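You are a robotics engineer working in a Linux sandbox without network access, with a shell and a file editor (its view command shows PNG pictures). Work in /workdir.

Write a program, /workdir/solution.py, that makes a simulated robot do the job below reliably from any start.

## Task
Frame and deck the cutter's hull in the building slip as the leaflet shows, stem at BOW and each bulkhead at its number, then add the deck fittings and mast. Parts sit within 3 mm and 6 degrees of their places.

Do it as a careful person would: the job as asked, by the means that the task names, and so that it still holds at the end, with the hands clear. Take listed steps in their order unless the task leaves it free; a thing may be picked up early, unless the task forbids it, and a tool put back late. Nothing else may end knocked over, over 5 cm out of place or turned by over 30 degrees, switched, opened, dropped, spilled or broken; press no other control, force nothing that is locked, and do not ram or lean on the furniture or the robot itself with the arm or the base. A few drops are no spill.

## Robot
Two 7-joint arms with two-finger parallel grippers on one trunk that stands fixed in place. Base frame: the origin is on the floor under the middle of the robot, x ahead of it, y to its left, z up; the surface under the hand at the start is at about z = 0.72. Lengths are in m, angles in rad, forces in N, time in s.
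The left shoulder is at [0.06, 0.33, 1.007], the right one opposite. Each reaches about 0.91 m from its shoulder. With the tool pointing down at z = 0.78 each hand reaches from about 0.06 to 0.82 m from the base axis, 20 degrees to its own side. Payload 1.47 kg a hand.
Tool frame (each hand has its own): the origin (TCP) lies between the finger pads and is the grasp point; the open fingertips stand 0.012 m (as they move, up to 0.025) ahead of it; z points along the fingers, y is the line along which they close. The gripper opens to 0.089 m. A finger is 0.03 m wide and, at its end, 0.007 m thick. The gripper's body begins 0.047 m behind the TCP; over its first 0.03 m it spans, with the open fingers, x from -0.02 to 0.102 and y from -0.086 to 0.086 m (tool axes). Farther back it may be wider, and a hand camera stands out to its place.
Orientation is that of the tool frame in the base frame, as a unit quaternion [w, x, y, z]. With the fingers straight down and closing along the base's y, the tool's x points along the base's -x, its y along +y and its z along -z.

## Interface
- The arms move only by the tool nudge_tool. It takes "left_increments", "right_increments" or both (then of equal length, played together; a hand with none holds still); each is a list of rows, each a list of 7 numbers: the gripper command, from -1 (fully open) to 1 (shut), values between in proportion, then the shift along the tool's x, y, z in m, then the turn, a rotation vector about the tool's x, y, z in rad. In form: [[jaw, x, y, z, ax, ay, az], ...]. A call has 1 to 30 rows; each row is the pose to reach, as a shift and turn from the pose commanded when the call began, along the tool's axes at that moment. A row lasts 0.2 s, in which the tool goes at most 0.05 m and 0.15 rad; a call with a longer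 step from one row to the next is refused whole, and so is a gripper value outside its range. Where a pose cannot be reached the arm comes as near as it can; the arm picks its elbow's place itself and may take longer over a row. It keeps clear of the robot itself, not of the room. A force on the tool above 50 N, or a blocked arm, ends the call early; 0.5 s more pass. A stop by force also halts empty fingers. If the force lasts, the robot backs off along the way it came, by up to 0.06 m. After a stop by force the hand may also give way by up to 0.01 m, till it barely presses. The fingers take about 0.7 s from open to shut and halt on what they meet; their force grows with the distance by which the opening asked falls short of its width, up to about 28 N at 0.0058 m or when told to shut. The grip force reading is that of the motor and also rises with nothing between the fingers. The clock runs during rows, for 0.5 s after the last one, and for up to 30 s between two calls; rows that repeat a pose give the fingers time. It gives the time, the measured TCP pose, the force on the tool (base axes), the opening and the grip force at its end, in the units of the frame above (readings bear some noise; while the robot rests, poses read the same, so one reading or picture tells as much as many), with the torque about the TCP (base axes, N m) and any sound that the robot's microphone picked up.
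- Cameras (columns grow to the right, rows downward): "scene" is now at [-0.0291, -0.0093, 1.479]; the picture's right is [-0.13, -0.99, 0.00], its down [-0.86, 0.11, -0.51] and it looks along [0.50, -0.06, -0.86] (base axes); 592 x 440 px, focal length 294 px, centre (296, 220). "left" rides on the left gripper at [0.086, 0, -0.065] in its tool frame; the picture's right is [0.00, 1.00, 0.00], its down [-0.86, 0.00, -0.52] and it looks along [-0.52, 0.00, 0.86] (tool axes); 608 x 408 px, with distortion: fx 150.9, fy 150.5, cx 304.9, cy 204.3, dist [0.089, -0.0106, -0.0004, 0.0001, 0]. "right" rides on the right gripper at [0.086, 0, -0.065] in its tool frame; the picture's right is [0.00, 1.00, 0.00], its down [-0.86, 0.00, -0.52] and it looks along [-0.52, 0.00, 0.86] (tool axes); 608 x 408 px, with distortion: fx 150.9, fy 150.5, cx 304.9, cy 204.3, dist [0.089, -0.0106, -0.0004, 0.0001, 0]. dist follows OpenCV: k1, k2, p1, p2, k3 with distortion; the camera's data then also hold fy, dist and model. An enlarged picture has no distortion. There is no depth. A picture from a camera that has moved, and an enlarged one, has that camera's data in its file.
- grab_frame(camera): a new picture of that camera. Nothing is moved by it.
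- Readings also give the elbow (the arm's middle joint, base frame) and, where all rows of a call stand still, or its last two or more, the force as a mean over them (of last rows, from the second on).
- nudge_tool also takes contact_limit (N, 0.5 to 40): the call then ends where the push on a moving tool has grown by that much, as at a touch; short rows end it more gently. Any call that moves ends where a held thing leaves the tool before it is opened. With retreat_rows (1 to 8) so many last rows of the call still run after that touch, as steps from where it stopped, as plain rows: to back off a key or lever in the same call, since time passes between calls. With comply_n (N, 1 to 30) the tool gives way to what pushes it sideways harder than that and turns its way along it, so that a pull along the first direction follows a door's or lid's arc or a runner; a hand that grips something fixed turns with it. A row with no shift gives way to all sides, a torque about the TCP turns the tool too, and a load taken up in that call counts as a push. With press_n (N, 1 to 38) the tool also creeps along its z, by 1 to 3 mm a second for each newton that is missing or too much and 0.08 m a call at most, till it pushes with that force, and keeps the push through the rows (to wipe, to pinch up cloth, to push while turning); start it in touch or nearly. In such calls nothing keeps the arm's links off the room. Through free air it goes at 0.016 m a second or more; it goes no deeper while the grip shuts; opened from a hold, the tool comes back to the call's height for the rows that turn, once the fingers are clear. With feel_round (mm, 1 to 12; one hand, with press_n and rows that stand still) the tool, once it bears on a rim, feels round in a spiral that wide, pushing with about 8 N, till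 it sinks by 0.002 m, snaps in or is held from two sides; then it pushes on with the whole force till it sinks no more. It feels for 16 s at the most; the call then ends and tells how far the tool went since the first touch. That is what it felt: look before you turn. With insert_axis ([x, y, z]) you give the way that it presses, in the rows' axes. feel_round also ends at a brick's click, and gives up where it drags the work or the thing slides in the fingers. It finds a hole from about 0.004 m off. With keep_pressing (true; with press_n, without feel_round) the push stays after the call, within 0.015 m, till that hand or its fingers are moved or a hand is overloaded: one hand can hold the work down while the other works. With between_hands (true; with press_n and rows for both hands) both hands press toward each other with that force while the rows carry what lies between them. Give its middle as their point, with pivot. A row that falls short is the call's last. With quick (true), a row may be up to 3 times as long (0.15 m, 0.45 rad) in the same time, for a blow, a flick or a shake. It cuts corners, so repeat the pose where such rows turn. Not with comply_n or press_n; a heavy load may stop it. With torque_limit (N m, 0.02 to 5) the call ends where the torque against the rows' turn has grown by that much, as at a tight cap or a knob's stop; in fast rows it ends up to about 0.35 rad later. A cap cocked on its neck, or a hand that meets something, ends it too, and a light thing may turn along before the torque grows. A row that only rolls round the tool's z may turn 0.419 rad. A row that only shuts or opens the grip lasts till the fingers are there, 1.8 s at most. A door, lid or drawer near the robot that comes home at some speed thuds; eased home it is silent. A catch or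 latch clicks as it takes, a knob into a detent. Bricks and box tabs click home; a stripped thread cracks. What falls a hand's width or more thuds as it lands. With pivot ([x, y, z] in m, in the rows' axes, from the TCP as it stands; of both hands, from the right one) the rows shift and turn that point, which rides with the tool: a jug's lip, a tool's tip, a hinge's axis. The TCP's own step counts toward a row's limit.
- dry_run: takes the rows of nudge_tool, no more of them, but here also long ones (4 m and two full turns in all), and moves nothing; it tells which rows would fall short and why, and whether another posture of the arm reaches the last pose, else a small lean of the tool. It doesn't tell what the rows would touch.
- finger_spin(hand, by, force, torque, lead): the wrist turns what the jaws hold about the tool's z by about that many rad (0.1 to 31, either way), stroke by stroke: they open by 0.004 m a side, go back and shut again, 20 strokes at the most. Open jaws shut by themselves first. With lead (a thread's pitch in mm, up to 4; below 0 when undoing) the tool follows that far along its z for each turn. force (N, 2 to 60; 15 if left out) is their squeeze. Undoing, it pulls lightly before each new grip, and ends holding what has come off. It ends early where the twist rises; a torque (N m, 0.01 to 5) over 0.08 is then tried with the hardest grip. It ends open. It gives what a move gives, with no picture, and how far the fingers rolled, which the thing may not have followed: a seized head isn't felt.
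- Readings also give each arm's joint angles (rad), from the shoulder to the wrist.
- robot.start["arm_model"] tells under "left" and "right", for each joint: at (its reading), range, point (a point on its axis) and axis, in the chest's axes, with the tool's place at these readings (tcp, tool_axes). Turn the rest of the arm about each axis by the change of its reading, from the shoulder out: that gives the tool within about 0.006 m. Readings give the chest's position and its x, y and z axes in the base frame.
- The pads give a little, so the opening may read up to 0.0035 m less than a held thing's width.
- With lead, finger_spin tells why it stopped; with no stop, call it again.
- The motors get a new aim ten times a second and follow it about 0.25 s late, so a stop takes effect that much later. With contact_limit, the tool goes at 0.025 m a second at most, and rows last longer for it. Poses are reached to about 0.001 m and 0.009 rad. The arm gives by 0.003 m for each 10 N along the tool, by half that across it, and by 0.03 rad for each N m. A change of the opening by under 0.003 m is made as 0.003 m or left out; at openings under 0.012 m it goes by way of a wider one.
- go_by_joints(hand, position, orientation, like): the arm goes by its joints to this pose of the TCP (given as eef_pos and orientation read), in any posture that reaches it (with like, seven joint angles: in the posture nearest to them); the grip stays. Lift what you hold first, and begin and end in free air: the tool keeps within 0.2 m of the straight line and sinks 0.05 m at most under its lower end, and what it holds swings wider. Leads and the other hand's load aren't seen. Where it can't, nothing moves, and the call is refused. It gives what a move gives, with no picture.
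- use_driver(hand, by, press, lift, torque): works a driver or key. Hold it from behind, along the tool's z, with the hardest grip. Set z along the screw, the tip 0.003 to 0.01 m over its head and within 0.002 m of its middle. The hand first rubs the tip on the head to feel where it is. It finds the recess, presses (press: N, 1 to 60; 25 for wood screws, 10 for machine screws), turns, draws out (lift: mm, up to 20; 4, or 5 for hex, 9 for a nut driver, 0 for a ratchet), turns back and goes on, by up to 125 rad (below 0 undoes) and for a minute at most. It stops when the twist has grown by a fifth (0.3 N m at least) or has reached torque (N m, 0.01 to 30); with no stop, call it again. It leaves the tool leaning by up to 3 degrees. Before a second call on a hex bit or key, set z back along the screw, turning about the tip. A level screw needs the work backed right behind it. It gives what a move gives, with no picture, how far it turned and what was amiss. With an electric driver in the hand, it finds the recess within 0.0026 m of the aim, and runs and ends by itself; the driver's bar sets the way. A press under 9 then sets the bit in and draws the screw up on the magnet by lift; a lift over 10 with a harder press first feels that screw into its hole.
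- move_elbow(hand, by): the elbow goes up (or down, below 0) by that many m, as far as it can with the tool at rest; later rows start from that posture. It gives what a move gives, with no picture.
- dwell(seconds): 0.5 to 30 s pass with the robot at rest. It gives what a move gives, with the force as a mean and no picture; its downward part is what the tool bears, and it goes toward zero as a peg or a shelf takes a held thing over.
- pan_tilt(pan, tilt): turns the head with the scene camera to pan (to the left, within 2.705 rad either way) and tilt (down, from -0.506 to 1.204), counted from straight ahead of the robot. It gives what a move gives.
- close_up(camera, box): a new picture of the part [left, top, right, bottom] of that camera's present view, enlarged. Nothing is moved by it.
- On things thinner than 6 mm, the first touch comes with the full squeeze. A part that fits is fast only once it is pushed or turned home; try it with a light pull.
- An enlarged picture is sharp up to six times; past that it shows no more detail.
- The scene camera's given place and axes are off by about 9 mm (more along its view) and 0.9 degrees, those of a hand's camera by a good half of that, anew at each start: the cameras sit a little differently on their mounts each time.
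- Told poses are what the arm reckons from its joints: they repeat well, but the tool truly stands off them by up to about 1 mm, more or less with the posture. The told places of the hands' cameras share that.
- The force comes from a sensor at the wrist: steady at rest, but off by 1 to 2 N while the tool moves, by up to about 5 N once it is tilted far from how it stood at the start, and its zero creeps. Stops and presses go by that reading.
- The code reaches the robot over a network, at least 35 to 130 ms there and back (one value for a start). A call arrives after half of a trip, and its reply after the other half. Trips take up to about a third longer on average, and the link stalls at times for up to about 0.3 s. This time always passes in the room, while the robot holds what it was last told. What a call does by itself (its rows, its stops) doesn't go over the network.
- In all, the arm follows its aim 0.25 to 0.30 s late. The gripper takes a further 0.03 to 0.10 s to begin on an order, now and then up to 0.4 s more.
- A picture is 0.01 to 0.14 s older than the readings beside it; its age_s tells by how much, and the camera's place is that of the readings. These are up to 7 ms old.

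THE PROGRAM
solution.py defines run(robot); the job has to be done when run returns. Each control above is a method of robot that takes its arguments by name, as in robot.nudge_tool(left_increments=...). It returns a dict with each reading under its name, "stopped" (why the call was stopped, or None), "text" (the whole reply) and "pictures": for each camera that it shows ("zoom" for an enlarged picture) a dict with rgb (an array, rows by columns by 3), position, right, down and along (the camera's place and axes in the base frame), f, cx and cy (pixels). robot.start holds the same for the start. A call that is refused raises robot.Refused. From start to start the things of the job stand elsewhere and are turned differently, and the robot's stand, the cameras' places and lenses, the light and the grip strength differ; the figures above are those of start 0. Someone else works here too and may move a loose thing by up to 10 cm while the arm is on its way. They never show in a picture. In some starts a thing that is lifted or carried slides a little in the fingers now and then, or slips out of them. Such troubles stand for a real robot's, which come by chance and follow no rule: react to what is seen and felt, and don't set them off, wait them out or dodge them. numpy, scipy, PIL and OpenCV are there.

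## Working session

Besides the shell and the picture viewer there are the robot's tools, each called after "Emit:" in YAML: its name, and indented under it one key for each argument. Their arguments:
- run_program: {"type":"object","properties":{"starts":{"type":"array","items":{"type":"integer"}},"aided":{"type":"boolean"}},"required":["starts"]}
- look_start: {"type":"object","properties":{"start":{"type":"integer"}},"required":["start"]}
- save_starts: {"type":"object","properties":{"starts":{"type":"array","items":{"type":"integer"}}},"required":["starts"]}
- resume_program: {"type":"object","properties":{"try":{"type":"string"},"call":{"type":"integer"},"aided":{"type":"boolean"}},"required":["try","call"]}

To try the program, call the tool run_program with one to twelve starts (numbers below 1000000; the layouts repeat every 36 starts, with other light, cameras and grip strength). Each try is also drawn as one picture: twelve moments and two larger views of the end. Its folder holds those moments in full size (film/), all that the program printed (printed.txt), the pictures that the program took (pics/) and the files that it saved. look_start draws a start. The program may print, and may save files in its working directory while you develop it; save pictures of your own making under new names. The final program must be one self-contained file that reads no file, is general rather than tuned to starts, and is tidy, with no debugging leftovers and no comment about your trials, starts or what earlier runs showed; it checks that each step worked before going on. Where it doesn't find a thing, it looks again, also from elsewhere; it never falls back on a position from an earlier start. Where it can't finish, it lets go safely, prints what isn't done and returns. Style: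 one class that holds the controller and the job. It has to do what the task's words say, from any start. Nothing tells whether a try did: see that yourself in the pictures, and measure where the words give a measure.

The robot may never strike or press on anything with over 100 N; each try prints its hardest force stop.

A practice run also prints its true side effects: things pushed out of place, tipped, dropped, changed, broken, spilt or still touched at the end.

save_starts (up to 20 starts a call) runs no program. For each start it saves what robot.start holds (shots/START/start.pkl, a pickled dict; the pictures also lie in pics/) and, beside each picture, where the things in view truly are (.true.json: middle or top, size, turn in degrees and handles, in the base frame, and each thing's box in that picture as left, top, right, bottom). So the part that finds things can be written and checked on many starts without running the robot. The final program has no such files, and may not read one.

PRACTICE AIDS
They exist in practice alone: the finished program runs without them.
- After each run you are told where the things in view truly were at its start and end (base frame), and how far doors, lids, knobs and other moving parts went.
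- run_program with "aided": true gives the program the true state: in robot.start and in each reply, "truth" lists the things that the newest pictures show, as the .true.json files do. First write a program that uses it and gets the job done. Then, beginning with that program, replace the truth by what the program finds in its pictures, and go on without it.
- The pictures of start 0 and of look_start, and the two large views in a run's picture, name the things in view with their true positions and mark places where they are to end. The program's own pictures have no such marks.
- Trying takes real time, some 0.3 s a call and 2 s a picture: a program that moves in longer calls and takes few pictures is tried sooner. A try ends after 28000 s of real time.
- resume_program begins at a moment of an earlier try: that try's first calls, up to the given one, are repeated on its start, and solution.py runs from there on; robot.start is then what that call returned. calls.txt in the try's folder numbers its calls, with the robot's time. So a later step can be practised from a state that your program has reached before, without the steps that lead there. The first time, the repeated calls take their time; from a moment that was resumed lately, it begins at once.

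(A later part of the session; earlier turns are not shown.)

```bash
cd /workdir && cat src/a_geom.py src/b_kit.py
```

```text
from contextlib import suppress
from functools import cache
from itertools import islice, product
from types import SimpleNamespace

import cv2
import numpy as np
from scipy.optimize import least_squares
from scipy.spatial.transform import Rotation

MM = 0.001
DEG = np.pi / 180
UP = np.array([0.0, 0.0, 1.0])


# ---------------------------------------------------------------- poses

def pose(position=(0, 0, 0), rotation=None):
    T = np.eye(4)
    T[:3, 3] = position
    if rotation is not None:
        T[:3, :3] = rotation
    return T


def shift(x=0.0, y=0.0, z=0.0):
    return pose((x, y, z))


def turn(x=0.0, y=0.0, z=0.0):
    return pose(rotation=Rotation.from_rotvec([x, y, z]).as_matrix())


def from_vector(v):
    """The pose with shift v[:3] and rotation vector v[3:]."""
    return shift(*v[:3]) @ turn(*v[3:])


def to_vector(T):
    return np.r_[T[:3, 3], Rotation.from_matrix(T[:3, :3]).as_rotvec()]


def inv(T):
    return pose(-T[:3, :3].T @ T[:3, 3], T[:3, :3].T)


def apply(T, points):
    return np.asarray(points) @ T[:3, :3].T + T[:3, 3]


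def adjoint(T):
    """Carries a small shift and turn from the axes of a pose into the axes that it is given in."""
    R = T[:3, :3]
    return np.block([[R, np.cross(T[:3, 3], R.T).T], [np.zeros((3, 3)), R]])


def unit(v):
    return v / np.maximum(np.linalg.norm(v, axis=-1, keepdims=True), 1e-12)


def yaw_of(T):
    return np.arctan2(T[1, 0] - T[0, 1], T[0, 0] + T[1, 1])


def tilt_of(T):
    return np.arccos(np.clip(T[2, 2], -1, 1))


def gap(A, B):
    """Distance and angle between two poses."""
    v = to_vector(inv(A) @ B)
    return np.linalg.norm(v[:3]), np.linalg.norm(v[3:])


# ---------------------------------------------------------------- solid models (given in mm)

PLANES = {"x": (1, 2, 0), "y": (0, 2, 1), "z": (0, 1, 2)}
CELL = 0.25
COLOURS = [None, "white", "pane", "ply", "red", "yellow"]


def rectangle(u0, u1, v0, v1):
    return [(u0, v0), (u1, v0), (u1, v1), (u0, v1)]


def circle(u, v, radius, corners=20):
    angles = np.arange(corners) * 2 * np.pi / corners
    return list(zip(u + radius * np.cos(angles), v + radius * np.sin(angles)))


def mirrored(half):
    """A whole outline from the half of it on the positive side of its first coordinate."""
    return list(half) + [(-u, v) for u, v in reversed(half) if u > 0]


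def prism(axis, outline, low, high, colour=None, rim=None, holes=(), edges=("low", "high", "side"), flare=1.0):
    """An outline with holes, drawn out along an axis and wider by flare at the low end.
    Its sides have the colour rim, and only the edges named show as lines."""
    loops = []
    for k, loop in enumerate([outline, *holes]):
        loop = np.array(loop, float)
        area = np.sum(loop[:, 0] * np.roll(loop[:, 1], -1) - loop[:, 1] * np.roll(loop[:, 0], -1))
        loops.append(loop if (area > 0) == (k == 0) else loop[::-1])
    corner = np.r_[loops[0].min(0), low]
    far = np.r_[loops[0].max(0), high]
    mask = np.zeros(np.ceil((far - corner)[1::-1] / CELL).astype(int) + 1, np.uint8)
    cv2.fillPoly(mask, [np.round((loop - corner[:2]) / CELL).astype(np.int32) for loop in loops], 1)
    mask = cv2.erode(mask, np.ones((3, 3)), borderValue=0)
    return SimpleNamespace(axes=np.eye(3)[list(PLANES[axis])], loops=loops, corner=corner, far=far,
                           mask=mask, colour=colour, rim=rim or colour, edges=edges, flare=flare)


def box(x0, x1, y0, y1, z0, z1, colour=None, **more):
    return prism("z", rectangle(x0, x1, y0, y1), z0, z1, colour, **more)


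def prism_edges(solid):
    """Rows of: both ends, and the normal and breadth of the two faces that meet there."""
    rows = []
    low, high = solid.corner[2], solid.far[2]
    for loop in solid.loops:
        along = np.roll(loop, -1, 0) - loop
        length = np.linalg.norm(along, axis=1)
        normal = np.c_[unit(along)[:, ::-1] * (1, -1), np.zeros(len(loop))]
        for k, (a, b) in enumerate(zip(loop, loop + along)):
            foot = (*a * solid.flare, low)
            edges = {"low": [foot, (*b * solid.flare, low), -UP, normal[k], 50, high - low],
                     "high": [(*a, high), (*b, high), UP, normal[k], 50, high - low],
                     "side": [foot, (*a, high), normal[k - 1], normal[k], length[k - 1], length[k]]}
            rows += [edges[name] for name in solid.edges]
    return [np.r_[(np.array(row[:4]) @ solid.axes).ravel(), row[4:]] for row in rows]


def prism_skin(solid):
    """Points about a millimetre apart all over a prism, and the index of the colour of each."""
    low, high = solid.corner[2], solid.far[2]
    face = np.argwhere(solid.mask[2::4, 2::4])[:, ::-1] + 0.5 + solid.corner[:2]
    rim = np.vstack([np.linspace(a, b, int(np.linalg.norm(b - a)) + 2)
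                     for loop in solid.loops for a, b in zip(loop, np.roll(loop, -1, 0))])
    layers = [(face, low, solid.colour), (face, high, solid.colour)]
    layers += [(rim, level, solid.rim) for level in np.linspace(low + 0.6, high - 0.6, int(high - low) + 1)]
    return np.vstack([np.c_[np.c_[flat, np.full(len(flat), level)] @ solid.axes * MM,
                            np.full(len(flat), COLOURS.index(colour) - 1)] for flat, level, colour in layers])


def model(solids, marks=()):
    """A part made of prisms and of printed patches, each given as (corners, normal, colour)."""
    rows = [row for solid in solids for row in prism_edges(solid)]
    skin = np.vstack([prism_skin(solid) for solid in solids])
    for corners, normal, colour in marks:
        rows += [np.r_[a, b, normal, normal, 50, 50] for a, b in zip(corners, np.roll(corners, -1, 0))]
        within = np.abs(skin[:, :3] / MM - corners.mean(0)) < np.ptp(corners, axis=0) / 2 + (1, 3, 1.5)
        skin[within.all(1), 3] = COLOURS.index(colour) - 1
    rows = np.array(rows)
    length = np.linalg.norm(rows[:, 3:6] - rows[:, :3], axis=1)
    count = np.where(length < 0.6, 0, np.ceil(np.minimum(length / 1.5, 2.2 * np.sqrt(length)))).astype(int)
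    edge = np.repeat(np.arange(len(rows)), count)
    fraction = np.concatenate([(np.arange(n) + 0.75) / (n + 0.5) for n in count])
    start, end = rows[edge, :3], rows[edge, 3:6]
    normals = rows[edge, 6:12].reshape(-1, 2, 3)
    bend = np.sum(normals[:, 0] * normals[:, 1], 1)
    points = (start + (end - start) * fraction[:, None]) * MM
    corners = np.vstack([np.c_[s.loops[0], np.full(len(s.loops[0]), w)] @ s.axes
                         for s in solids for w in (s.corner[2], s.far[2])]) * MM
    return SimpleNamespace(solids=solids, marks=marks, points=points, tangents=unit(end - start),
                           normals=normals, breadths=rows[edge, 12:] * MM, corners=corners,
                           rounded=(bend > 0.85) & (bend < 0.99999), rows=rows, edge=edge, fraction=fraction,
                           skin=skin[:, :3], hues=skin[:, 3].astype(int), signatures=None)


def hidden(points, eye, bodies):
    """Which points lie in, or from the eye behind, one of the bodies, given as (model, pose)."""
    result = np.zeros(len(points), bool)
    steps = np.linspace(0.02, 0.98, 14)[:, None, None]
    for shape, T in bodies:
        local, local_eye = apply(inv(T), points) / MM, apply(inv(T), eye) / MM
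        for solid in shape.solids:
            start = local @ solid.axes.T
            ray = solid.axes @ local_eye - start
            ray[np.abs(ray) < 1e-9] = 1e-9
            inset = min(0.2, (solid.far[2] - solid.corner[2]) / 4)
            a, b = (solid.corner + inset - start) / ray, (solid.far - inset - start) / ray
            enter = np.maximum(np.minimum(a, b).max(1), 0)
            leave = np.minimum(np.maximum(a, b).min(1), 1)
            k = np.flatnonzero((enter < leave) & ~result)
            if len(k):
                t = enter[k, None] + steps * (leave - enter)[k, None]
                cell = np.round((start[k, :2] + t * ray[k, :2] - solid.corner[:2]) / CELL).astype(int)
                result[k] = solid.mask[cell[..., 1], cell[..., 0]].any(0)
    return result


# ---------------------------------------------------------------- the kit (mm; x to the bow, z up)

SLOTS = {number: 198.0 - 38 * number for number in range(1, 10)}
SECTIONS = {1: (62, 1.7), 2: (84, 2.03), 3: (100, 2.42), 4: (110, 2.89), 5: (114, 3.27),
            6: (106, 2.59), 7: (96, 2.08), 8: (88, 1.63), 9: (76, 1.38)}  # beam and fullness
TRANSOM_SLOT = -170.0
SHEER = 70.0
DECK = 75.0
MAST_AT = 65.0
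TABLE = 0.72
MAT = TABLE + 0.009
EASEL = np.array([(x, 185 + 105 * s, 290 * s - 25) for x in range(-200, 231, 6) for s in np.linspace(0, 1, 50)]) * MM


def slip_model():
    rail = [(2.75, 0), (17.9, 0), (17.9, 2), (7.05, 2), (7.05, 13.4), (4.25, 13.4), (2.75, 10.3)]
    solids = [box(-197, 213, -44.9, 44.9, -13.5, 0, "white"),
              prism("y", [(180.5, 0), (190, 0), (190, 9), (183, 9), (180.5, 5.8)], -7, 7),
              prism("y", [(-180.5, 0), (-188, 0), (-188, 13.2), (-183, 13.2), (-180.5, 10)], -7, 7)]
    for side in (1, -1):
        solids.append(prism("x", [(side * y, z) for y, z in rail], -175, 175))
        solids += [prism("z", circle(x, side * 13, 2.85, 12), 2, 3.4) for x in (-163, -49, 65, 141)]
    return model(solids)


def notch(middle, half, top, floor, chamfer):
    """The corners of a slot with a chamfered mouth, from its positive side to its negative one."""
    lip = top - np.sign(top - floor) * chamfer
    return [(middle + half + chamfer, top), (middle + half, lip), (middle + half, floor),
            (middle - half, floor), (middle - half, lip), (middle - half - chamfer, top)]


def keel_model():
    outline = [(-180, SHEER), (-180, 0), (180, 0), (180, 11), (190, 22.2), (202, 48.2), (206, 82), (197, 82),
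               (197, SHEER)]
    for x in [*SLOTS.values(), TRANSOM_SLOT]:
        outline += notch(x, 2.77, SHEER, 44, 1.2)
    step = rectangle(MAST_AT - 5.35, MAST_AT + 5.35, -5.35, 5.35)
    return model([prism("y", outline, -2.5, 2.5, "ply", "red"),
                  box(MAST_AT - 9, MAST_AT + 9, -9, 9, 36.2, SHEER, "red", holes=[step]),
                  *[prism("z", circle(x, 0, 2), SHEER, 78, edges=()) for x in (-158, -44, -19, 180)]])


def frame_model(beam, fullness, colour="ply", notched=True):
    """A bulkhead or the transom. Its origin is the middle of its top edge."""
    depths = np.array([54, 52, 49, 45, 40, 34, 27, 19, 10, 0])
    side = 8 + (beam / 2 - 8) * (1 - (depths / 54) ** fullness) ** 0.85
    half = [(0, -26), (2.85, -26), (2.85, -52.8), (4.05, -54), *zip(side, -depths)]
    half += notch(20, 3.3, 0, -10.1, 1) if notched else []
    return model([prism("x", mirrored(half), -2.5, 2.5, colour, "red")])


def deck_model(stations, holes, openings):
    """A deck from its half breadths, round holes and openings. Its origin is on the middle of its top."""
    middle = (stations[0][0] + stations[-1][0]) / 2
    outline = [(x - middle, y) for y, x in mirrored([(y, x) for x, y in stations])]
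    loops = [circle(x - middle, 0, radius, 16) for x, radius in holes]
    loops += [rectangle(x - middle - a, x - middle + a, -b, b) for x, a, b in openings]
    return model([prism("z", outline, -5, 0, "ply", "red", holes=loops)])


def aft_deck_model():
    return deck_model([(-173, 33), (-144, 38), (-106, 44), (-68, 48.3), (-30.3, 53)], [(-158, 2.25), (-44, 2.25)],
                      [(-120, 14.15, 13.15), (-72, 17.15, 16.15)])


def fore_deck_model():
    return deck_model([(-29.7, 53), (8, 57), (46, 55), (84, 50), (122, 42), (160, 31), (180, 19.2), (194.2, 6)],
                      [(-19, 2.25), (180, 2.25), (MAST_AT, 5.4)], [(14, 22.15, 19.15), (132, 8.15, 20.15)])


def block(half_length, half_breadth, low, high, colour=None):
    return box(-half_length, half_length, -half_breadth, half_breadth, low, high, colour)


def plug(half_length, half_breadth):
    """The chamfered foot of a fitting."""
    outline = rectangle(-half_length, half_length, -half_breadth, half_breadth)
    return [prism("z", outline, -3.7, 0, "ply"),
            prism("z", outline, -4.7, -3.7, "ply", flare=1 - 1 / np.array([half_length, half_breadth]))]


def windlass_model():
    return model([*plug(8, 20), block(10.9, 22.9, 0, 2.9, "red"),
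                  box(-4.9, 4.9, 17, 22.9, 2.9, 21.8, "red"), box(-4.9, 4.9, -22.9, -17, 2.9, 21.8, "red"),
                  prism("y", circle(0, 13, 6, 8), -17, 17, "red", edges=())])


def grating_model():
    holes = [np.c_[rectangle(x - 1.4, x + 1.4, y - 1.4, y + 1.4), np.full(4, 11.2)]
             for x in range(-18, 19, 6) for y in range(-15, 16, 6)]
    return model([*plug(22, 19), block(24.8, 21.8, 0, 9.6), block(23, 20, 9.6, 11.2, "yellow")],
                 [(corners, UP, "yellow") for corners in holes])


def companion_model():
    return model([*plug(17, 16), block(19.8, 18.75, 0, 17.2, "red"), block(20.85, 19.85, 17.2, 19.2, "red")])


def skylight_model():
    panes = [np.array(rectangle(x - 4.1, x + 4.1, side * 3, side * 13.4)) for x in (-10, 0, 10) for side in (1, -1)]
    return model([*plug(14, 13), prism("x", mirrored([(0, 17.15), (16, 11.05), (16, 0)]), -17, 17, "white")],
                 [(np.c_[pane, 17.2 - 0.381 * np.abs(pane[:, 1])],
                   unit(np.array([0, 0.381 * np.sign(pane[0, 1]), 1])), "pane") for pane in panes])


def stringer_model():
    return model([block(165, 3, -10, 0, "red")])


def mast_model():
    return model([prism("z", circle(0, 0, 5.03), 0, 88, "yellow", edges=["side"]),
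                  prism("z", circle(0, 0, 4.12), 88, 136.3, "yellow", edges=["side"], flare=1.22),
                  prism("z", circle(0, 0, 4.12), 136.3, 157.5)])


# ---------------------------------------------------------------- the robot's build

SHOULDERS = {"left": np.array([0.06, 0.33, 1.007]), "right": np.array([0.06, -0.33, 1.007])}
OTHER = {"left": "right", "right": "left"}
OPEN = 0.0887
CEILING = 1.06
SIDE_STIFFNESS = 6000
MOUNT = pose((0.086, 0, -0.065), Rotation.from_matrix([[0, -0.8564, -0.5163], [1, 0, 0],
                                                       [0, -0.5163, 0.8564]]).as_matrix())


def fingertip(opening):
    """How far the fingertips stand ahead of the TCP: they swing on 55 mm links."""
    return np.sqrt(0.055 ** 2 - (0.0355 - (OPEN - opening) / 2) ** 2) - 0.030


@cache
def hand_boxes(opening):
    """A hand as boxes in its tool frame, each a low and a high corner: a finger from its tip on,
    the body, the wrist, the camera, and the other finger."""
    inner, tip = opening / 2 / MM, fingertip(opening) / MM
    finger = np.array([((-half, inner, tip - end), (half, inner + thickness, tip - start))
                       for half, thickness, start, end in ((15.5, 7, 0, 42), (9, 14, 10, 25), (9, 20, 25, 40),
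                                                           (15, 30, 40, 57), (15, 53, 57, 100))])
    trunk = [((-27, -53, -80), (27, 53, -45)), ((-58, -55, -270), (45, 55, -80)), ((35, -16, -125), (109, 16, -62))]
    return np.r_[finger, trunk, np.sort(finger * (1, -1, 1), axis=1)] * MM


@cache
def hand_points(opening, count=5):
    steps = np.array(list(product(np.linspace(0, 1, count), repeat=3)))
    return np.vstack([low + steps * (high - low) for low, high in hand_boxes(opening)])


def hand_model(opening):
    """What of a hand may hide something from a camera."""
    boxes = np.delete(hand_boxes(opening + 0.002), 7, 0) / MM + np.array([[-1], [1]]) * (1.5, 0.9, 1.5)
    return SimpleNamespace(solids=[box(*corners.T.ravel()) for corners in boxes])


def pointing_down(position, azimuth):
    """The tool pose with the fingers straight down and the hand's camera toward an azimuth."""
    return pose(position) @ turn(z=azimuth) @ turn(x=np.pi)


def azimuth_of(T):
    return np.arctan2(T[1, 0] + T[0, 1], T[0, 0] - T[1, 1])


def wrap(angle):
    return (angle + np.pi) % (2 * np.pi) - np.pi


def heading(hand, position):
    return np.arctan2(*(position - SHOULDERS[hand])[1::-1])


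def wrist_angles(hand, T):
    """About how far the last three joints are from straight at a tool pose, with the elbow up."""
    forearm = unit(apply(T, (0, 0, -0.247)) - SHOULDERS[hand] - 0.3 * UP)
    x, y, z = forearm @ T[:3, :3]
    sideways = forearm[0] * T[1, 2] - forearm[1] * T[0, 2]
    return np.arctan2(sideways, z * forearm[2] - T[2, 2]), np.arctan2(np.hypot(x, y), z), np.arctan2(y, x)


def wrist_turn(hand, T):
    return wrist_angles(hand, T)[2]


def stretch(hand, T):
    """The distance from shoulder to wrist at a tool pose."""
    shoulder = apply(inv(T), SHOULDERS[hand])
    return np.hypot(np.hypot(*shoulder[:2]) - 0.076, shoulder[2] + 0.247)


def ease(hand, T):
    """The room (m) that an arm has left to its limits at a tool pose; below 0 it cannot get there."""
    span = stretch(hand, T)
    roll, bend, twist = np.abs(wrist_angles(hand, T))
    return min(0.645 - span, span - 0.11, 0.15 * min(2.3 - roll, bend - 0.15, 2.2 - bend, 2.85 - twist))


def strain(hand, T, rise=0.0):
    """What it costs an arm to hold its tool at a pose and up to a height over it."""
    lean = np.pi - tilt_of(T)
    slack = min(ease(hand, T), ease(hand, raised(T, rise)))
    if slack < 0:
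        return np.inf
    return lean + 2 * lean ** 2 + 50 * max(0, 0.04 - slack) + 0.1 * abs(wrist_turn(hand, T))


def within_reach(hand, T):
    """A tool pose, shifted toward or away from the shoulder as far as the arm needs."""
    outward = unit((T[:3, 3] - SHOULDERS[hand]) * (1, 1, 0))
    for _ in range(60):
        span = stretch(hand, T)
        if 0.17 < span < 0.625:
            break
        T = pose(0.01 * np.sign(0.4 - span) * outward) @ T
    return T


def parking(hand):
    return pointing_down((0.36, 1.4 * SHOULDERS[hand][1], 1.03), 0)


def raised(T, height):
    return shift(z=height) @ T


def backed_off(T, distance):
    """A tool pose moved upward in the plane of its pads."""
    return pose(distance * unit(UP - T[2, 1] * T[:3, 1])) @ T


def withdrawn(T, distance):
    return T @ shift(z=-distance)


def lowest_of_hand(T, opening):
    return np.min(hand_points(opening, 2) @ T[2, :3]) + T[2, 3]


def room(T, opening, points, most=0.02):
    """How far the nearest of some points is from a hand, up to a most."""
    points = apply(inv(T), points[points @ T[:3, 2] < T[:3, 3] @ T[:3, 2] + fingertip(opening) + most])
    points[:, 1] = np.abs(points[:, 1])
    x, y, z = points[np.maximum(np.abs(points[:, 0]), points[:, 1]) < 0.11 + most].T
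    return min(np.max([low[0] - x, x - high[0], low[1] - y, y - high[1], low[2] - z, z - high[2]], 0).min(initial=most)
               for low, high in hand_boxes(opening)[:8])


def roomy(T, cloud):
    """The nearest pose over a tool pose at which the fingers can open and shut freely."""
    while min(room(T, opening, cloud) for opening in (0, OPEN / 2, OPEN)) < 0.012:
        T = raised(T, 0.01)
    return T


def line(hand, start, goal, step=0.04, twist=0.13):
    """Tool poses along a straight line; the wrist turns the way round that its range allows."""
    tilts = [unit(np.cross(T[:3, 2], UP)) * (np.pi - tilt_of(T)) for T in (start, goal)]
    turns = [wrist_turn(hand, T) for T in (start, goal)]
    if gap(start, goal)[1] < 0.3:
        turns[1] = turns[0] + wrap(turns[1] - turns[0])
    path, done, stride = [start], 0.0, 1 / (gap(start, goal)[0] // step + 1)
    while done < 0.99999:
        for s in np.minimum(done + stride * 0.85 ** np.arange(60), 1):
            T = pose((start + s * (goal - start))[:3, 3]) @ turn(*tilts[0] + s * (tilts[1] - tilts[0])) @ turn(x=np.pi)
            T = T @ turn(z=wrist_turn(hand, T) - turns[0] - s * (turns[1] - turns[0]))
            if gap(path[-1], T)[1] <= twist:
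                break
        path, done = path + [T], s
    return path[1:]


# ---------------------------------------------------------------- the parts and how to hold them

def holds(centre, azimuth, width, gape, depths, leans=(0,), sides=(0,), cost=0.0, edgewise=False):
    """Ways to hold a part at a point (mm), with the hand's camera toward an azimuth (degrees) or opposite;
    edgewise, they are turned so that the fingers close along its z. The fingers come wider
    than the part by gape, and their tips go past the point by one of the depths."""
    base = pose(np.multiply(centre, MM)) @ turn(x=edgewise * np.pi / 2)
    return [SimpleNamespace(pose=base @ pointing_down((0, 0, 0), (azimuth + flip) * DEG) @ turn(y=lean * DEG)
                            @ shift(x=side * MM, z=depth * MM - fingertip(width * MM)),
                            width=width * MM, opening=(width + gape) * MM, cost=cost + 0.4 * rank + 0.1 * abs(side),
                            family=(*centre, azimuth))
            for flip in (0, 180) for lean in leans for rank, depth in enumerate(depths) for side in sides]


def go_together(one, other):
    """Whether two hands can have a part by two holds at once."""
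    return all(room(withdrawn(a.pose, back), wide, apply(b.pose, hand_points(b.width, 7)), 0.003) > 0.0025
               and room(b.pose, b.width, apply(withdrawn(a.pose, back), hand_points(wide, 7)), 0.003) > 0.0025
               for back, open_ in ((0, True), (0, False), (0.015, True))
               for a, b in ((one, other), (other, one)) for wide in [a.opening if open_ else a.width])


def new_part(name, shape, place, base, ways, rest, entry=0, caught=0, lift=30, twins=2, kind=None):
    """A part of the kit (mm). It goes to a place in the hull, on a base part. Rest is its height over the mat as it
    comes, and lift how far to raise it from there. It goes in from entry above its place, and cannot miss any
    more from caught above it. It looks alike in so many twins about its z."""
    return SimpleNamespace(name=name, kind=kind or name, shape=shape, place=pose(np.multiply(place, MM)), base=base,
                           holds=[way for way in ways if room(way.pose, way.opening, shape.skin[::7], 0.001) > 0.0005],
                           rest=rest * MM, entry=entry * MM, caught=caught * MM, lift=lift * MM,
                           twins=[turn(z=2 * np.pi * k / twins) for k in range(twins)],
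                           pose=None, sure=False, done=False, racked=kind != "fitting", haunts=[], setbacks=[])


def keel_part(slip):
    ways = [way for x in (10, -35, 110) for way in holds((x, 0, 58), 0, 5, 20, (16,), (0, -15, 15), cost=abs(x) / 50)]
    ways += [way for x in (27, -87, 103)
             for way in holds((x, 0, 35), 0, SHEER, 10, (6, 1.5), (0, 180), cost=abs(x) / 50, edgewise=True)]
    return new_part("keel", keel_model(), (0, 0, 0), slip, ways, rest=0, entry=20, caught=6, lift=40, twins=1)


def stem_holds():
    return holds((213, 0, 70), 0, 5, 20, (8,), (0, -15, 15, -30, 30))


def frame_parts(keel):
    ways = holds((0, 0, -27), 0, 54, 9, (6, 1.5, 0.3), (90, -90), (0, -6, 6), edgewise=True)
    for side in (1, -1):
        ways += holds((0, side * 26, -8), 90, 5, 11, (12, 6), (0, -15, 15, -30, 30, -45, 45, -90, 90))
        ways += holds((0, side * 31, -8), 90, 5, 11, (12,), (0, -15, 15, -30, 30), cost=1.0)
        ways += holds((0, side * 14, -36), 90, 5, 11, (10,), range(90, 271, 30), cost=1.0)
    frames = [(f"bulkhead {number}", frame_model(*SECTIONS[number]), x) for number, x in SLOTS.items()]
    frames.append(("transom", frame_model(66, 1.15, "red", notched=False), TRANSOM_SLOT))
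    return [new_part(name, shape, (x, 0, SHEER), keel, ways, rest=54, entry=60, caught=20, lift=60, kind="frame")
            for name, shape, x in frames]


def stringer_parts(keel):
    ways = []
    for x in 19.5 + 38 * np.arange(-4, 4):
        ways += holds((x, 0, -3), 0, 6, 7, (3, 1.5), cost=abs(x) / 100)
        ways += holds((x, 0, 0), 0, 6, 7, (3.5,), (-18, 18), (-3.5, 3.5), cost=abs(x) / 100)
        ways += holds((x, 0, -5), 0, 10, 9, (2, 0.8), (0, 180), cost=abs(x) / 100, edgewise=True)
    return [new_part(name, stringer_model(), (7.5, y, SHEER), keel, ways, rest=18, entry=15, caught=7, kind="stringer")
            for name, y in (("port stringer", 20), ("starboard stringer", -20))]


def deck_parts(keel):
    """Decks are held by the strip between an opening and the edge."""
    decks = []
    for name, shape, x, strip, y, width, gape in (("aft deck", aft_deck_model(), -101.65, 29.65, 32.9, 33.5, 7),
                                                  ("fore deck", fore_deck_model(), 82.25, -68.25, 38.1, 37.85, 8)):
        ways = [way for side in (1, -1) for way in holds((strip, side * y, -2), 0, width, gape, (2,))]
        ways += holds((0, 0, -2.5), 0, 5, 14, (-26,), (0, 180), cost=1.0, edgewise=True)
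        decks.append(new_part(name, shape, (x, 0, DECK), keel, ways, rest=17, entry=14, caught=3, twins=1, kind="deck"))
    return decks


def fitting_parts(aft, fore):
    """Fittings are held by their sides or their ends, at one height from above and at another from below."""
    fittings = []
    for name, shape, x, deck, heights, breadth, length in (
            ("windlass", windlass_model(), 132, fore, (12, 8), 45.8, 21.8),
            ("grating", grating_model(), 14, fore, (11, 0), 43.6, 49.6),
            ("skylight", skylight_model(), -120, aft, (11, 1), 32, 34),
            ("companion", companion_model(), -72, aft, (15, 6), 39.7, 41.7)):
        ways = []
        for height, leans in zip(heights, (range(-90, 91, 15), range(105, 256, 15))):
            ways += holds((0, 0, height), 0, breadth, 14, (8, 5, 2), leans, (0, -8, 8))
            if name == "windlass":
                leans = [lean for lean in leans if abs(lean) >= 60]
            ways += holds((0, 0, height), 90, length, 14, (8, 5, 2), leans, (0, -8, 8), cost=0.3)
        if name == "windlass":
            ways += holds((0, 0, 12), 90, 13, 14, (8, 5), (0, -15, 15), cost=2.0)
        fittings.append(new_part(name, shape, (x, 0, DECK), deck, ways, rest=4.7, entry=10, caught=2.5, kind="fitting"))
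    return fittings


def mast_part(fore):
    ways = [way for azimuth in range(0, 180, 45)
            for way in holds((0, 0, 147), azimuth, 8.2, 16, (9,), (0, -15, 15, -30, 30))]
    for height, width in ((75, 10), (105, 9.7), (45, 10)):
        ways += holds((0, 0, height), 0, width, 14, (6, 2.8), (90, -90, 60, -60), cost=1.0 + abs(height - 75) / 50)
    return new_part("mast", mast_model(), (MAST_AT, 0, 40), fore, ways, rest=1.5, entry=42, caught=20, lift=35, twins=8)


def leaflet(slip):
    """The parts, in the steps in which they are to be fitted."""
    keel = keel_part(slip)
    frames, decks = frame_parts(keel), deck_parts(keel)
    return [[keel], frames[:-1], frames[-1:], stringer_parts(keel), decks, fitting_parts(*decks), [mast_part(decks[1])]]


def attitudes(part):
    """The likeliest ways in which a part rests at first, each with the height of its origin over the mat."""
    ways = [(np.eye(4), part.rest)]
    if part.kind == "fitting":
        for attitude in (turn(x=20 * DEG), turn(y=100 * DEG), turn(x=90 * DEG)):
            ways.append((attitude, -apply(attitude, part.shape.corners)[:, 2].min() - 0.006))
    return ways


def rolled(part, angle):
    """A turn of a part about its length."""
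    middle = part.shape.corners[:, 2].min() / 2
    return shift(z=middle) @ turn(x=angle) @ shift(z=-middle)


def look_alikes(part):
    """Turns of a part after which it looks nearly, but not quite, the same."""
    return [np.eye(4)] + {"fitting": [turn(z=np.pi / 2)], "stringer": [rolled(part, np.pi / 2)],
                          "keel": [turn(z=np.pi)], "deck": [turn(z=np.pi)]}.get(part.kind, [])


def nearest_twin(part, T, like):
    """Of the poses in which a part looks the same, the one nearest to another. A leaning mast has its y level."""
    if part.kind == "mast" and tilt_of(T) > 0.2:
        return pose(T[:3, 3]) @ turn(z=np.arctan2(T[1, 2], T[0, 2])) @ turn(y=tilt_of(T))
    if part.kind in ("stringer", "deck") and T[2, 2] < 0:
        T = T @ rolled(part, np.pi)
    return min((T @ twin for twin in part.twins), key=lambda other: gap(other, like)[1])


def cheapest(costs, limit=30):
    """The indices of the costs under a limit, from the least on."""
    return [tuple(k) for k in np.argwhere(costs < limit)[np.argsort(costs[costs < limit], kind="stable")]]


def dithers():
    """Small steps to all sides, in widening rings."""
    ring = np.array([(0, -1, 0), (0, 1, 0), (1, 0, 0), (-1, 0, 0), (1, -1, 0), (-1, 1, 0), (1, 1, 0), (-1, -1, 0)])
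    return iter(np.r_[0.0008 * ring, 0.0016 * ring[:4]])


def sag(load):
    """How far an end of a held part may hang lower than it was last seen."""
    return 0.005 + 0.2 * np.abs(apply(load.held, load.part.shape.corners)[:, 0]).max()
```

```bash
cd /workdir && cat src/c_vision.py src/c_with_scan.py
```

```text
# ---------------------------------------------------------------- fitting models to pictures

def project(view, points):
    """Pixels and depths of points of the base frame."""
    local = apply(inv(view.camera), points)
    depth = np.maximum(local[..., 2], 1e-4)
    return view.f * local[..., :2] / depth[..., None] + view.centre, depth


def in_picture(view, pixels, margin):
    size = np.array(view.image.shape[1::-1])
    return np.all((pixels >= margin) & (pixels <= size - 1 - margin), axis=-1)


def visible_edges(view, shape, T, others, most=700):
    """Indices of the edge points of a model that show as a clean line in a view."""
    eye = view.camera[:3, 3]
    points = apply(T, shape.points)
    pixels, depth = project(view, points)
    sight = unit(apply(inv(T), eye) - shape.points)
    facing = np.einsum("nkd,nd->nk", shape.normals, sight)
    breadth = facing * shape.breadths * (view.f / depth)[:, None]
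    front = breadth > 0.7
    sliver = (front & (breadth < 3.0)).any(1)
    outline = (facing[:, 0] > 0) != (facing[:, 1] > 0)
    lengthwise = np.abs(np.sum(shape.tangents * sight, 1)) > 0.96
    keep = np.where(shape.rounded, outline, front.any(1) & ~sliver) & ~lengthwise
    index = np.flatnonzero(keep & in_picture(view, pixels, 4) & (depth > 0.02))
    index = index[~hidden(points[index], eye, [(shape, T), *others, *view.fingers])]
    if len(index) > most:
        index = index[np.linspace(0, len(index) - 1, most).astype(int)]
    return index


def edge_profiles(view, shape, T, index, reach):
    """For edge points: the edge strength across each, out to reach (m), and how many
    pixels the point goes across for each unit of a small shift and turn of the model."""
    local = shape.points[index]
    points = apply(T, local)
    pixels, depth = project(view, points)
    along = unit(project(view, points + 1e-4 * shape.tangents[index] @ T[:3, :3].T)[0] - pixels)
    across = along[:, ::-1] * (1, -1)
    slope = np.c_[across * view.f, -np.sum(across * (pixels - view.centre), 1)] / depth[:, None]
    slope = slope @ view.camera[:3, :3].T @ T[:3, :3]
    radius = int(np.clip(reach * view.f / np.median(depth), 4, 70))
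    offsets = np.arange(-radius - 1, radius + 2)[None, :, None]
    colours = 0
    for slide in (-1.5, 0, 1.5):
        grid = ((pixels + slide * along)[:, None] + offsets * across[:, None]).astype(np.float32)
        colours = colours + cv2.remap(view.image, grid, None, cv2.INTER_LINEAR,
                                      borderMode=cv2.BORDER_REPLICATE) / 3
    strength = np.linalg.norm(colours[:, 2:] - colours[:, :-2], axis=2) / 2
    return strength, np.c_[slope, np.cross(local, slope)], radius


def edge_peaks(strength, radius, keep=6):
    """Places (pixels from the middle) and weights of the strongest edges in each profile."""
    before, middle, after = strength[:, :-2], strength[:, 1:-1], strength[:, 2:]
    height = np.where((middle >= before) & (middle > after), middle, 0)
    fine = 0.5 * (before - after) / np.minimum(before - 2 * middle + after, -1e-9)
    order = np.argsort(-height, axis=1)[:, :keep]
    place = order + 1 - radius + np.clip(np.take_along_axis(fine, order, 1), -0.5, 0.5)
    return place, edge_weight(np.take_along_axis(height, order, 1))


def edge_weight(strength):
    return strength ** 2 / (strength ** 2 + 0.022 ** 2)


def sway(shape, spread):
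    """How far a model's corners go at most with each column of a spread."""
    moves = spread[:3].T[:, None] + np.cross(spread[3:].T[:, None], shape.corners)
    return np.linalg.norm(moves, axis=2).max(1)


def importance(slopes):
    """Weights of edge points, more for the few that tell what the many others leave open."""
    leverage = np.sum(slopes @ np.linalg.inv(slopes.T @ slopes + 30 * np.eye(6)) * slopes, 1)
    weights = np.minimum((leverage / (leverage.mean() + 1e-9) + 1e-9) ** 0.75, 6)
    return weights / weights.sum()


def search(views, shape, T, spread, others):
    """A few different poses near T, within about 2.5 times the spread, whose edges lie well on the pictures'."""
    reach = 2.5 * np.linalg.norm(sway(shape, spread))
    tables = []
    for view in views:
        index = visible_edges(view, shape, T, others, 500 // len(views) + 100)
        if len(index) > 5:
            strength, slope, radius = edge_profiles(view, shape, T, index, reach)
            weight = edge_weight(strength).astype(np.float32)
            tables.append((weight - cv2.blur(weight, (21, 1)), slope @ spread, radius))
    if not tables:
        return [T]
    slopes = np.vstack([table[1] for table in tables])
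    counts = importance(slopes)
    metric = (slopes.T * counts) @ slopes
    counts = np.split(counts, np.cumsum([len(table[1]) for table in tables])[:-1])
    random = np.random.default_rng(0)
    trials = np.r_[np.zeros((1, 6)), random.normal(size=(3000, 6)) * random.uniform(0.3, 1.6, (3000, 1))]
    for blur, keep in ((2.5, 30), (1.8, 20), (1.2, 10), (0.8, 3)):
        score = -0.002 * np.sum(trials ** 2, 1)
        for (weight, slope, radius), count in zip(tables, counts):
            soft = cv2.GaussianBlur(weight, (0, 0), blur, sigmaY=0.01) * np.sqrt(blur)
            column = np.clip(np.round(trials @ slope.T + radius), 0, 2 * radius).astype(int)
            score = score + soft[np.arange(len(soft)), column] @ count
        trials, leaders = trials[np.argsort(-score)], []
        while len(trials) and len(leaders) < keep:
            leaders.append(trials[0])
            apart = trials - trials[0]
            trials = trials[np.sum(apart @ metric * apart, 1) > 2.0]
        jitter = random.normal(size=(1200, 6)) * blur / 7 * random.random((1200, 1))
        trials = np.r_[leaders, np.resize(leaders, (1200, 6)) + jitter]
    return [T @ from_vector(spread @ leader) for leader in leaders]


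def refine(views, shape, T, guess, spread, others):
    """Draw a model's edges onto the nearest edges of the pictures. Gives the pose, its covariance,
    and the share of the model's edge points that lie on an edge, in all views and in the worst."""
    prior = np.linalg.inv(spread @ spread.T)
    for widths in ((2.2, 1.8, 1.5), (1.8, 1.4, 1.1), (1.1, 0.9, 0.7, 0.7)):
        places, weights, slopes = [], [], []
        for view in views:
            index = visible_edges(view, shape, T, others)
            if len(index) > 5:
                strength, slope, radius = edge_profiles(view, shape, T, index, 0)
                place, weight = edge_peaks(strength, radius)
                places.append(place), weights.append(weight), slopes.append(slope)
        if not places:
            return SimpleNamespace(pose=guess, covariance=spread @ spread.T, share=0.0, worst=0.0, count=0)
        place, weight, slope = map(np.concatenate, (places, weights, slopes))
        step, strayed = np.zeros(6), to_vector(inv(guess) @ T)
        for width in widths:
            miss = place - (slope @ step)[:, None]
            claim = weight * np.exp(-0.5 * (miss / width) ** 2)
            claim /= claim.sum(1, keepdims=True) + 0.25
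            trust = min(1.0, 60 / len(slope)) / (0.6 * width) ** 2
            information = trust * (slope.T * claim.sum(1)) @ slope + prior
            pull = trust * slope.T @ np.sum(claim * miss, 1) - prior @ (strayed + step)
            step = step + np.linalg.solve(information, pull)
        T = T @ from_vector(step)
    miss = place - (slope @ step)[:, None]
    hits = np.max(weight * (np.abs(miss) < 1.0), 1)
    each = np.split(hits, np.cumsum([len(rows) for rows in slopes])[:-1])
    worst = min((np.mean(rows) for rows in each if len(rows) > 30), default=np.mean(hits))
    return SimpleNamespace(pose=T, covariance=np.linalg.inv(information), share=hits @ importance(slope @ spread),
                           worst=worst, count=len(hits))


def shrunk(view, factor):
    image = cv2.resize(view.image, None, fx=1 / factor, fy=1 / factor, interpolation=cv2.INTER_AREA)
    return SimpleNamespace(**{**vars(view), "image": cv2.GaussianBlur(image, (0, 0), 0.5), "f": view.f / factor,
                              "centre": (view.centre + 0.5) / factor - 0.5})


def fit(views, shape, guess, doubt, others=(), pivot=np.eye(4)):
    """Fit a model's edges to pictures, in smaller copies first if the guess is loose. The doubt
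    tells how far off it may be, as shifts (mm) and turns (degrees) of a pivot on the model."""
    spread = adjoint(pivot) * np.multiply(doubt, [MM] * 3 + [DEG] * 3)
    scale = max(view.f / np.linalg.norm(view.camera[:3, 3] - guess[:3, 3]) for view in views)
    factor = min(4, int(scale * sway(shape, spread).max() / 3))
    if factor > 1:
        small, starts = [shrunk(view, factor) for view in views], []
        for T in search(small, shape, guess, spread, others):
            rough = refine(small, shape, T, guess, spread, others)
            wider = np.linalg.inv(4 * rough.covariance) + np.linalg.inv(spread @ spread.T)
            starts += search(views, shape, rough.pose, np.linalg.cholesky(np.linalg.inv(wider)), others)[:1]
    else:
        starts = search(views, shape, guess, spread, others)
    return best([refine(views, shape, T, guess, spread, others) for T in starts])


def loosely(shape, distance):
    """The doubt of a pose that may be off by a distance (mm) at any end of a model."""
    return np.r_[[distance] * 3, np.minimum(distance * MM / sway(shape, np.eye(6))[3:] / DEG, 1.5 * distance)]


def merit(found):
    """The share of a fit, which counts for less where little of the model shows."""
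    return found.share * min(1.0, found.count / 160)


def best(fits, key=lambda found: found.share):
    return max(fits, key=key)


def make_view(picture, correction):
    axes = np.array([picture["right"], picture["down"], picture["along"]]).T
    told = pose(picture["position"], Rotation.from_matrix(axes).as_matrix())
    image = cv2.GaussianBlur(np.log(picture["rgb"].astype(np.float32) + 25), (0, 0), 0.7)
    return SimpleNamespace(image=image, rgb=picture["rgb"], told=told, camera=told @ correction, f=picture["f"],
                           centre=np.array([picture["cx"], picture["cy"]]) - 0.5, masked=[])


def solve_mount(views, fits):
    """How a hand's camera sits off its told place, from fits of one thing that rests level in
    its views. Gives that correction, the thing's pose and the worst miss in standard deviations."""
    seen = [inv(view.camera) @ found.pose for view, found in zip(views, fits)]
    scales = []
    for view, found in zip(views, fits):
        wobble = adjoint(inv(found.pose) @ view.tool) * ([0.0004] * 3 + [0.001] * 3)
        scales.append(np.linalg.inv(np.linalg.cholesky(9 * found.covariance + wobble @ wobble.T)))

    def thing(x):
        return pose(fits[0].pose[:3, 3] + x[6:9]) @ turn(z=yaw_of(fits[0].pose) + x[9])

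    def misses(x):
        return np.array([scale @ to_vector(inv(thing(x)) @ view.told @ from_vector(x[:6]) @ T)
                         for view, T, scale in zip(views, seen, scales)])

    x = least_squares(lambda x: np.r_[misses(x).ravel(), x[:3] / 0.008, x[3:6] / 0.008], np.zeros(10),
                      loss="soft_l1", x_scale=0.001).x
    return from_vector(x[:6]), thing(x), np.abs(misses(x)).max()


# ---------------------------------------------------------------- finding things by colour

# Ranges of redness, yellowness and brightness, counted from the mat's, and of darkness within
# a bright frame; then how soft their limits are.
ANY = (-9, 9)
HUES = {"white": ((0.08, 0.22), (-0.05, 0.12), (0.55, 9), ANY), "pane": ((-0.5, 0.08), (-0.2, 0.1), (-0.4, 9), (0.5, 9)),
        "ply": ((0.31, 0.43), (0.10, 0.22), ANY, ANY), "red": ((0.52, 9), (-9, 0.15), ANY, ANY),
        "yellow": ((0.27, 0.5), (0.33, 9), ANY, ANY)}
SOFTNESS = (0.05, 0.06, 0.15, 0.15)


def tints(rgb):
    """Redness, yellowness and brightness of each pixel, on a logarithmic scale."""
    red, green, blue = np.log(cv2.GaussianBlur(rgb.astype(np.float32), (0, 0), 0.8) + 4).transpose(2, 0, 1)
    return np.dstack([red - green, red - blue - 1.7 * (red - green), (red + green + blue) / 3])


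def mat_tint(rgb):
    """The tint of the mat, which is the least red thing in a wide picture."""
    tint = tints(rgb).reshape(-1, 3)
    tint = tint[tint[:, 2] > 3.5]
    return np.median(tint[tint[:, 0] < np.percentile(tint[:, 0], 20)], axis=0)


def colour_maps(view, mat):
    """How well each pixel agrees with each of the kit's colours, from 0 to 1. Panes take in the bars between them."""
    tint = tints(view.rgb) - mat
    scale = view.f / (view.camera[2, 3] - MAT)
    pane, bar = (cv2.getStructuringElement(cv2.MORPH_ELLIPSE, [2 * int(radius * scale) + 3] * 2)
                 for radius in (0.006, 0.004))
    tint = np.dstack([tint, cv2.morphologyEx(tint[..., 2], cv2.MORPH_BLACKHAT, pane)])
    misses = [(tint - np.clip(tint, *np.array(ranges).T)) / SOFTNESS for ranges in HUES.values()]
    maps = np.exp(-0.5 * np.sum(np.square(misses), -1)).astype(np.float32)
    maps[1] = cv2.morphologyEx(maps[1], cv2.MORPH_CLOSE, bar)
    return maps


def blank(view, shape, T):
    """Take the pixels of a part that has been found out of a view's colour maps."""
    pixels = project(view, apply(T, shape.skin[::2]))[0]
    column, row = np.round(pixels[in_picture(view, pixels, 0)]).astype(int).T
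    mask = np.zeros(view.maps.shape[1:], np.uint8)
    mask[row, column] = 1
    view.maps = view.maps * (1 - cv2.dilate(mask, np.ones((5, 5))))


def signature(shape, attitude):
    """For a part that rests in an attitude: points that show it from above and points beside
    it, each with the index of the colour that the former should have and the latter not."""
    random = np.random.default_rng(0)
    points = apply(attitude, shape.skin)
    cells = np.round(points[:, :2] / 0.002).astype(int)
    cells -= cells.min(0) - 6
    tops = np.full(cells.max(0) + 7, -1.0)
    np.maximum.at(tops, tuple(cells.T), points[:, 2])
    free = (tops == -1).astype(np.uint8)
    away = cv2.distanceTransform(free, cv2.DIST_L2, 3) - cv2.distanceTransform(1 - free, cv2.DIST_L2, 3)
    shown = (points[:, 2] > tops[tuple(cells.T)] - 0.0005) & (shape.hues >= 0)
    shown = random.permutation(np.flatnonzero(shown if shown.any() else shape.hues >= 0))[:4000]
    ring = np.argwhere((away > 1.5) & (away < 3.5))
    side = np.round(np.arctan2(*np.gradient(away))[tuple(ring.T)] * 2 / np.pi).astype(int) % 4
    odds = 1 / np.bincount(side)[side]
    ring = (random.choice(ring, 100, p=odds / odds.sum()) - cells[0]) * 0.002 + points[0, :2]
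    apart = np.linalg.norm(points[shown, :2] - ring[:, None], axis=2)
    nearest = shown[np.argmin(apart + random.uniform(0, 0.02, apart.shape), axis=1)]
    inside = np.c_[np.resize(shown, 50), nearest[:50]].ravel()
    return (points[inside], shape.hues[inside]), (np.c_[ring, points[nearest, 2]], shape.hues[nearest])


def likeness(views, marks, places, count=100):
    """How much the views look like a signature at places (rows of x, y, z and yaw)."""
    cos, sin = np.cos(places[:, 3:]), np.sin(places[:, 3:])
    means = []
    for points, colours in marks:
        x, y, z = points[:count].T
        world = np.dstack([cos * x - sin * y, sin * x + cos * y, 0 * cos + z]) + places[:, None, :3]
        total, weight = 0.003, 0.01
        for view in views:
            pixels = project(view, world)[0]
            seen = in_picture(view, pixels, 0)
            column, row = np.round(pixels * seen[..., None]).astype(int).transpose(2, 0, 1)
            steep = seen * unit(view.camera[:3, 3] - places[:, :3])[:, 2:] ** 6
            total, weight = total + steep * view.maps[colours[:count], row, column], weight + steep
        means.append(np.mean(total / weight, 1))
    return means[0] - means[1]


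def scan(views, shape, attitude, height, most=20000, keep=4):
    """The poses, with their likeness, at which the views best show a part that rests in an
    attitude with its origin at a height."""
    random = np.random.default_rng(0)
    marks = signature(shape, attitude)
    points, colours = marks[0]
    colour = min(set(colours), key=lambda k: sum(view.maps[k].sum() for view in views) / np.sum(colours == k) ** 2)
    places = []
    for view in views:
        odds = view.maps[colour].ravel().astype(float) ** 2 + 1e-9
        draws = int(np.clip(3 * odds.sum(), 30, most))
        row, column = np.divmod(random.choice(len(odds), draws, p=odds / odds.sum()), view.maps.shape[2])
        rays = np.c_[(np.c_[column, row] - view.centre) / view.f, np.ones(draws)] @ view.camera[:3, :3].T
        anchor, yaw = random.choice(points[colours == colour], draws), random.uniform(0, 2 * np.pi, draws)
        eye = view.camera[:3, 3]
        hits = eye + rays * ((height + anchor[:, 2] - eye[2]) / np.minimum(rays[:, 2], -0.1))[:, None]
        drawn = np.c_[hits - Rotation.from_rotvec(np.outer(yaw, UP)).apply(anchor), yaw]
        places.append(drawn[np.argsort(-likeness([view], marks, drawn, 16))[:draws // 60 + 10]])
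    places = np.vstack(places)
    radius = np.linalg.norm(points[:, :2], axis=1).max() + 0.005
    for step in (0.012, 0.008, 0.004, 0.002, 0.001):
        score = likeness(views, marks, places)
        order, leaders = np.argsort(-score), []
        while len(order) and len(leaders) < 2 * keep:
            leaders.append(order[0])
            order = order[np.linalg.norm(places[order, :2] - places[order[0], :2], axis=1) > 0.02]
        found = [(score[k], pose(places[k, :3]) @ turn(z=places[k, 3]) @ attitude) for k in leaders[:keep]]
        jitter = random.normal(size=(100 * len(leaders), 4)) * (step, step, 0, step / radius)
        places = np.r_[places[leaders], np.repeat(places[leaders], 100, 0) + jitter * random.random(jitter.shape) ** 2]
    return found


ROUND_ABOUT = unit(np.array([v for v in product(range(-2, 3), repeat=3) if np.abs(v).max() == 2], float))


def signatures(shape):
    """A part's signatures from all round in its own axes: points and colours, by direction and by on or beside."""
    if shape.signatures is None:
        points, colours = [], []
        for direction in ROUND_ABOUT:
            attitude = pose(rotation=Rotation.align_vectors(UP, direction)[0].as_matrix())
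            marks = signature(shape, attitude)
            points.append([apply(inv(attitude), rows) for rows, _ in marks])
            colours.append([hues for _, hues in marks])
        shape.signatures = np.array(points), np.array(colours)
    return shape.signatures


def novelty(view, bodies):
    """Where a view has each colour although the known bodies should not show it there, and how far off they are."""
    cell = int(np.ceil(0.0013 * view.f / max(view.camera[2, 3] - MAT - 0.09, 0.05)))
    front = np.full(np.array(view.image.shape[:2]) // cell + 1, 80000)
    for shape, T in bodies:
        pixels, depth = project(view, apply(T, shape.skin))
        seen = in_picture(view, pixels, 0) & (depth > 0.02)
        column, row = (pixels[seen] // cell).astype(int).T
        np.minimum.at(front, (row, column), (depth[seen] / MM).astype(int) * 8 + shape.hues[seen] + 1)
    front = front.repeat(cell, 0).repeat(cell, 1)[:view.image.shape[0], :view.image.shape[1]]
    expected = [cv2.dilate(np.uint8(front % 8 == k + 1), np.ones((2 * cell + 1,) * 2)) for k in range(len(HUES))]
    return view.maps * (1 - np.array(expected)), front // 8 * MM


def evidence(views, shape, turns, places, count):
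    """How much the views speak for a part at some poses, given as rotation matrices and places of its origin."""
    points, colours = signatures(shape)
    total, weight = 0, 0.5
    for view in views:
        sight = np.einsum("nij,ni->nj", turns, view.camera[:3, 3] - places) - shape.corners.mean(0)
        side = np.argmax(sight @ ROUND_ABOUT.T, 1)
        world = points[side, :, :count] @ turns.transpose(0, 2, 1)[:, None] + places[:, None, None]
        pixels, depth = project(view, world)
        seen = in_picture(view, pixels, 0)
        column, row = np.moveaxis((pixels * seen[..., None] + 0.5).astype(int), -1, 0)
        index = colours[side, :, :count], row, column
        shown = seen & (depth < view.depths[row, column] + 0.006)
        new = view.novel[index] * shown
        total = total + np.mean(new[:, 0] + (0.5 * view.maps[index] - 0.3)[:, 0] * shown[:, 0] - new[:, 1], 1)
        weight = weight + seen[:, 0].mean(1)
    return total / weight


def hunt(views, shape, others, hints, area, draws=150000, keep=6):
    """The poses within an area at which some views best show a part that may lie anyhow and on anything.
    It may well be turned as in one of some hints."""
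    random = np.random.default_rng(0)
    points, colours = signatures(shape)
    middle = shape.corners.mean(0)
    extremes = shape.corners[np.unique(np.argmax(ROUND_ABOUT @ shape.corners.T, 1))]
    faces = Rotation.create_group("O")
    for view in views:
        view.novel, view.depths = novelty(view, others)

    def rate(turns, places, count):
        centres = places + turns @ middle
        astray = np.linalg.norm(centres[:, :2] - np.clip(centres[:, :2], *area), axis=1)
        sunk = np.maximum(TABLE - 0.002 - (turns[:, 2] @ extremes.T).min(1) - places[:, 2], 0)
        return evidence(views, shape, turns, places, count) - 5 * astray - 30 * sunk

    found = []
    for view in views * (draws // len(views) // 10000 + 1):
        flat = Rotation.from_rotvec(np.outer(random.uniform(0, 7, 5000), UP)) * faces[random.integers(24, size=5000)]
        near = Rotation.from_matrix(np.resize([T[:3, :3] for T in hints] or [np.eye(3)], (1500, 3, 3)))
        turns = Rotation.concatenate([flat, near, Rotation.random(3500, random)])
        turns = (turns * Rotation.from_rotvec(random.normal(size=(10000, 3)) * random.uniform(0, 0.2, (10000, 1))))
        turns = turns.as_matrix()
        side = np.argmax(turns[:, 2] @ ROUND_ABOUT.T, 1)
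        pick = random.integers(points.shape[2], size=len(turns))
        anchors = np.einsum("nij,nj->ni", turns, points[side, 0, pick])
        pixels = np.zeros((len(turns), 2))
        for colour in np.unique(colours):
            odds = cv2.blur(view.novel[colour], (5, 5)).ravel().astype(float) ** 2 + 1e-9
            rows = colours[side, 0, pick] == colour
            drawn = random.choice(len(odds), rows.sum(), p=odds / odds.sum())
            pixels[rows] = np.transpose(np.divmod(drawn, view.novel.shape[2])[::-1])
        rays = np.c_[(pixels - view.centre) / view.f, np.ones(len(pixels))] @ view.camera[:3, :3].T
        heights = MAT + np.maximum(random.uniform(-0.07, 0.09, len(turns)), 0) - (turns[:, 2] @ extremes.T).min(1)
        eye = view.camera[:3, 3]
        places = eye + rays * ((heights + anchors[:, 2] - eye[2]) / np.minimum(rays[:, 2], -0.1))[:, None] - anchors
        good = np.argsort(-rate(turns, places, 14))[:150]
        found.append((turns[good], places[good]))
    turns, places = (np.concatenate(rows) for rows in zip(*found))
    for step, most in ((12, 60), (10, 50), (8, 40), (6, 30), (5, 25), (4, 20), (3, 15), (2, 12), (1.5, 12), (0, keep)):
        order, leaders = np.argsort(-rate(turns, places, 40 if step > 5 else 100)), []
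        corners = extremes @ turns.transpose(0, 2, 1) + places[:, None]
        while len(order) and len(leaders) < most:
            leaders.append(order[0])
            order = order[np.linalg.norm(corners[order] - corners[order[0]], axis=2).mean(1) > 0.012]
        copies = np.repeat(leaders, 100 if step else 1)
        jitter = random.normal(size=(len(copies), 6)) * random.random((len(copies), 6)) * loosely(shape, step)
        jitter[::100] = 0
        centres = places[copies] + turns[copies] @ middle + jitter[:, :3] * MM
        turns = turns[copies] @ Rotation.from_rotvec(jitter[:, 3:] * DEG).as_matrix()
        places = centres - turns @ middle
    return [pose(place, rotation) for place, rotation in zip(places, turns)]


def colouring(views, shape, T, others):
    """How well the pictures have a model's colours where it would show."""
    index = np.flatnonzero(shape.hues >= 0)
    index = np.random.default_rng(0).choice(index, 600)
    points, agreement = apply(T, shape.skin[index]), [np.zeros(5)]
    for view in views:
        pixels = project(view, points)[0]
        shown = in_picture(view, pixels, 0) & ~hidden(points, view.camera[:3, 3], [(shape, T), *others, *view.fingers])
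        column, row = np.round(pixels[shown]).astype(int).T
        agreement.append(view.maps[shape.hues[index[shown]], row, column])
    return np.concatenate(agreement).mean()


def beam_match(views, shape, T):
    """How sharply the red top edge of a frame ends where its model's does."""
    half = shape.corners[:, 1].max()
    points = apply(T, [(x, side * (half + step), 0) for step in (-0.0013, 0.0013) for side in (1, -1)
                       for x in (-0.001, 0.001)])
    total, weight = 0, 1e-9
    for view in views:
        pixels = project(view, points)[0]
        if in_picture(view, pixels, 1).all():
            colours = cv2.remap(view.image, pixels[None].astype(np.float32), None, cv2.INTER_LINEAR)[0]
            redness = colours[:, 0] - colours[:, 1]
            steep = 1.001 - abs(unit(view.camera[:3, 3] - T[:3, 3]) @ T[:3, 1])
            total, weight = total + steep ** 4 * (redness[:4].mean() - redness[4:].mean()), weight + steep ** 4
    return total / weight
```

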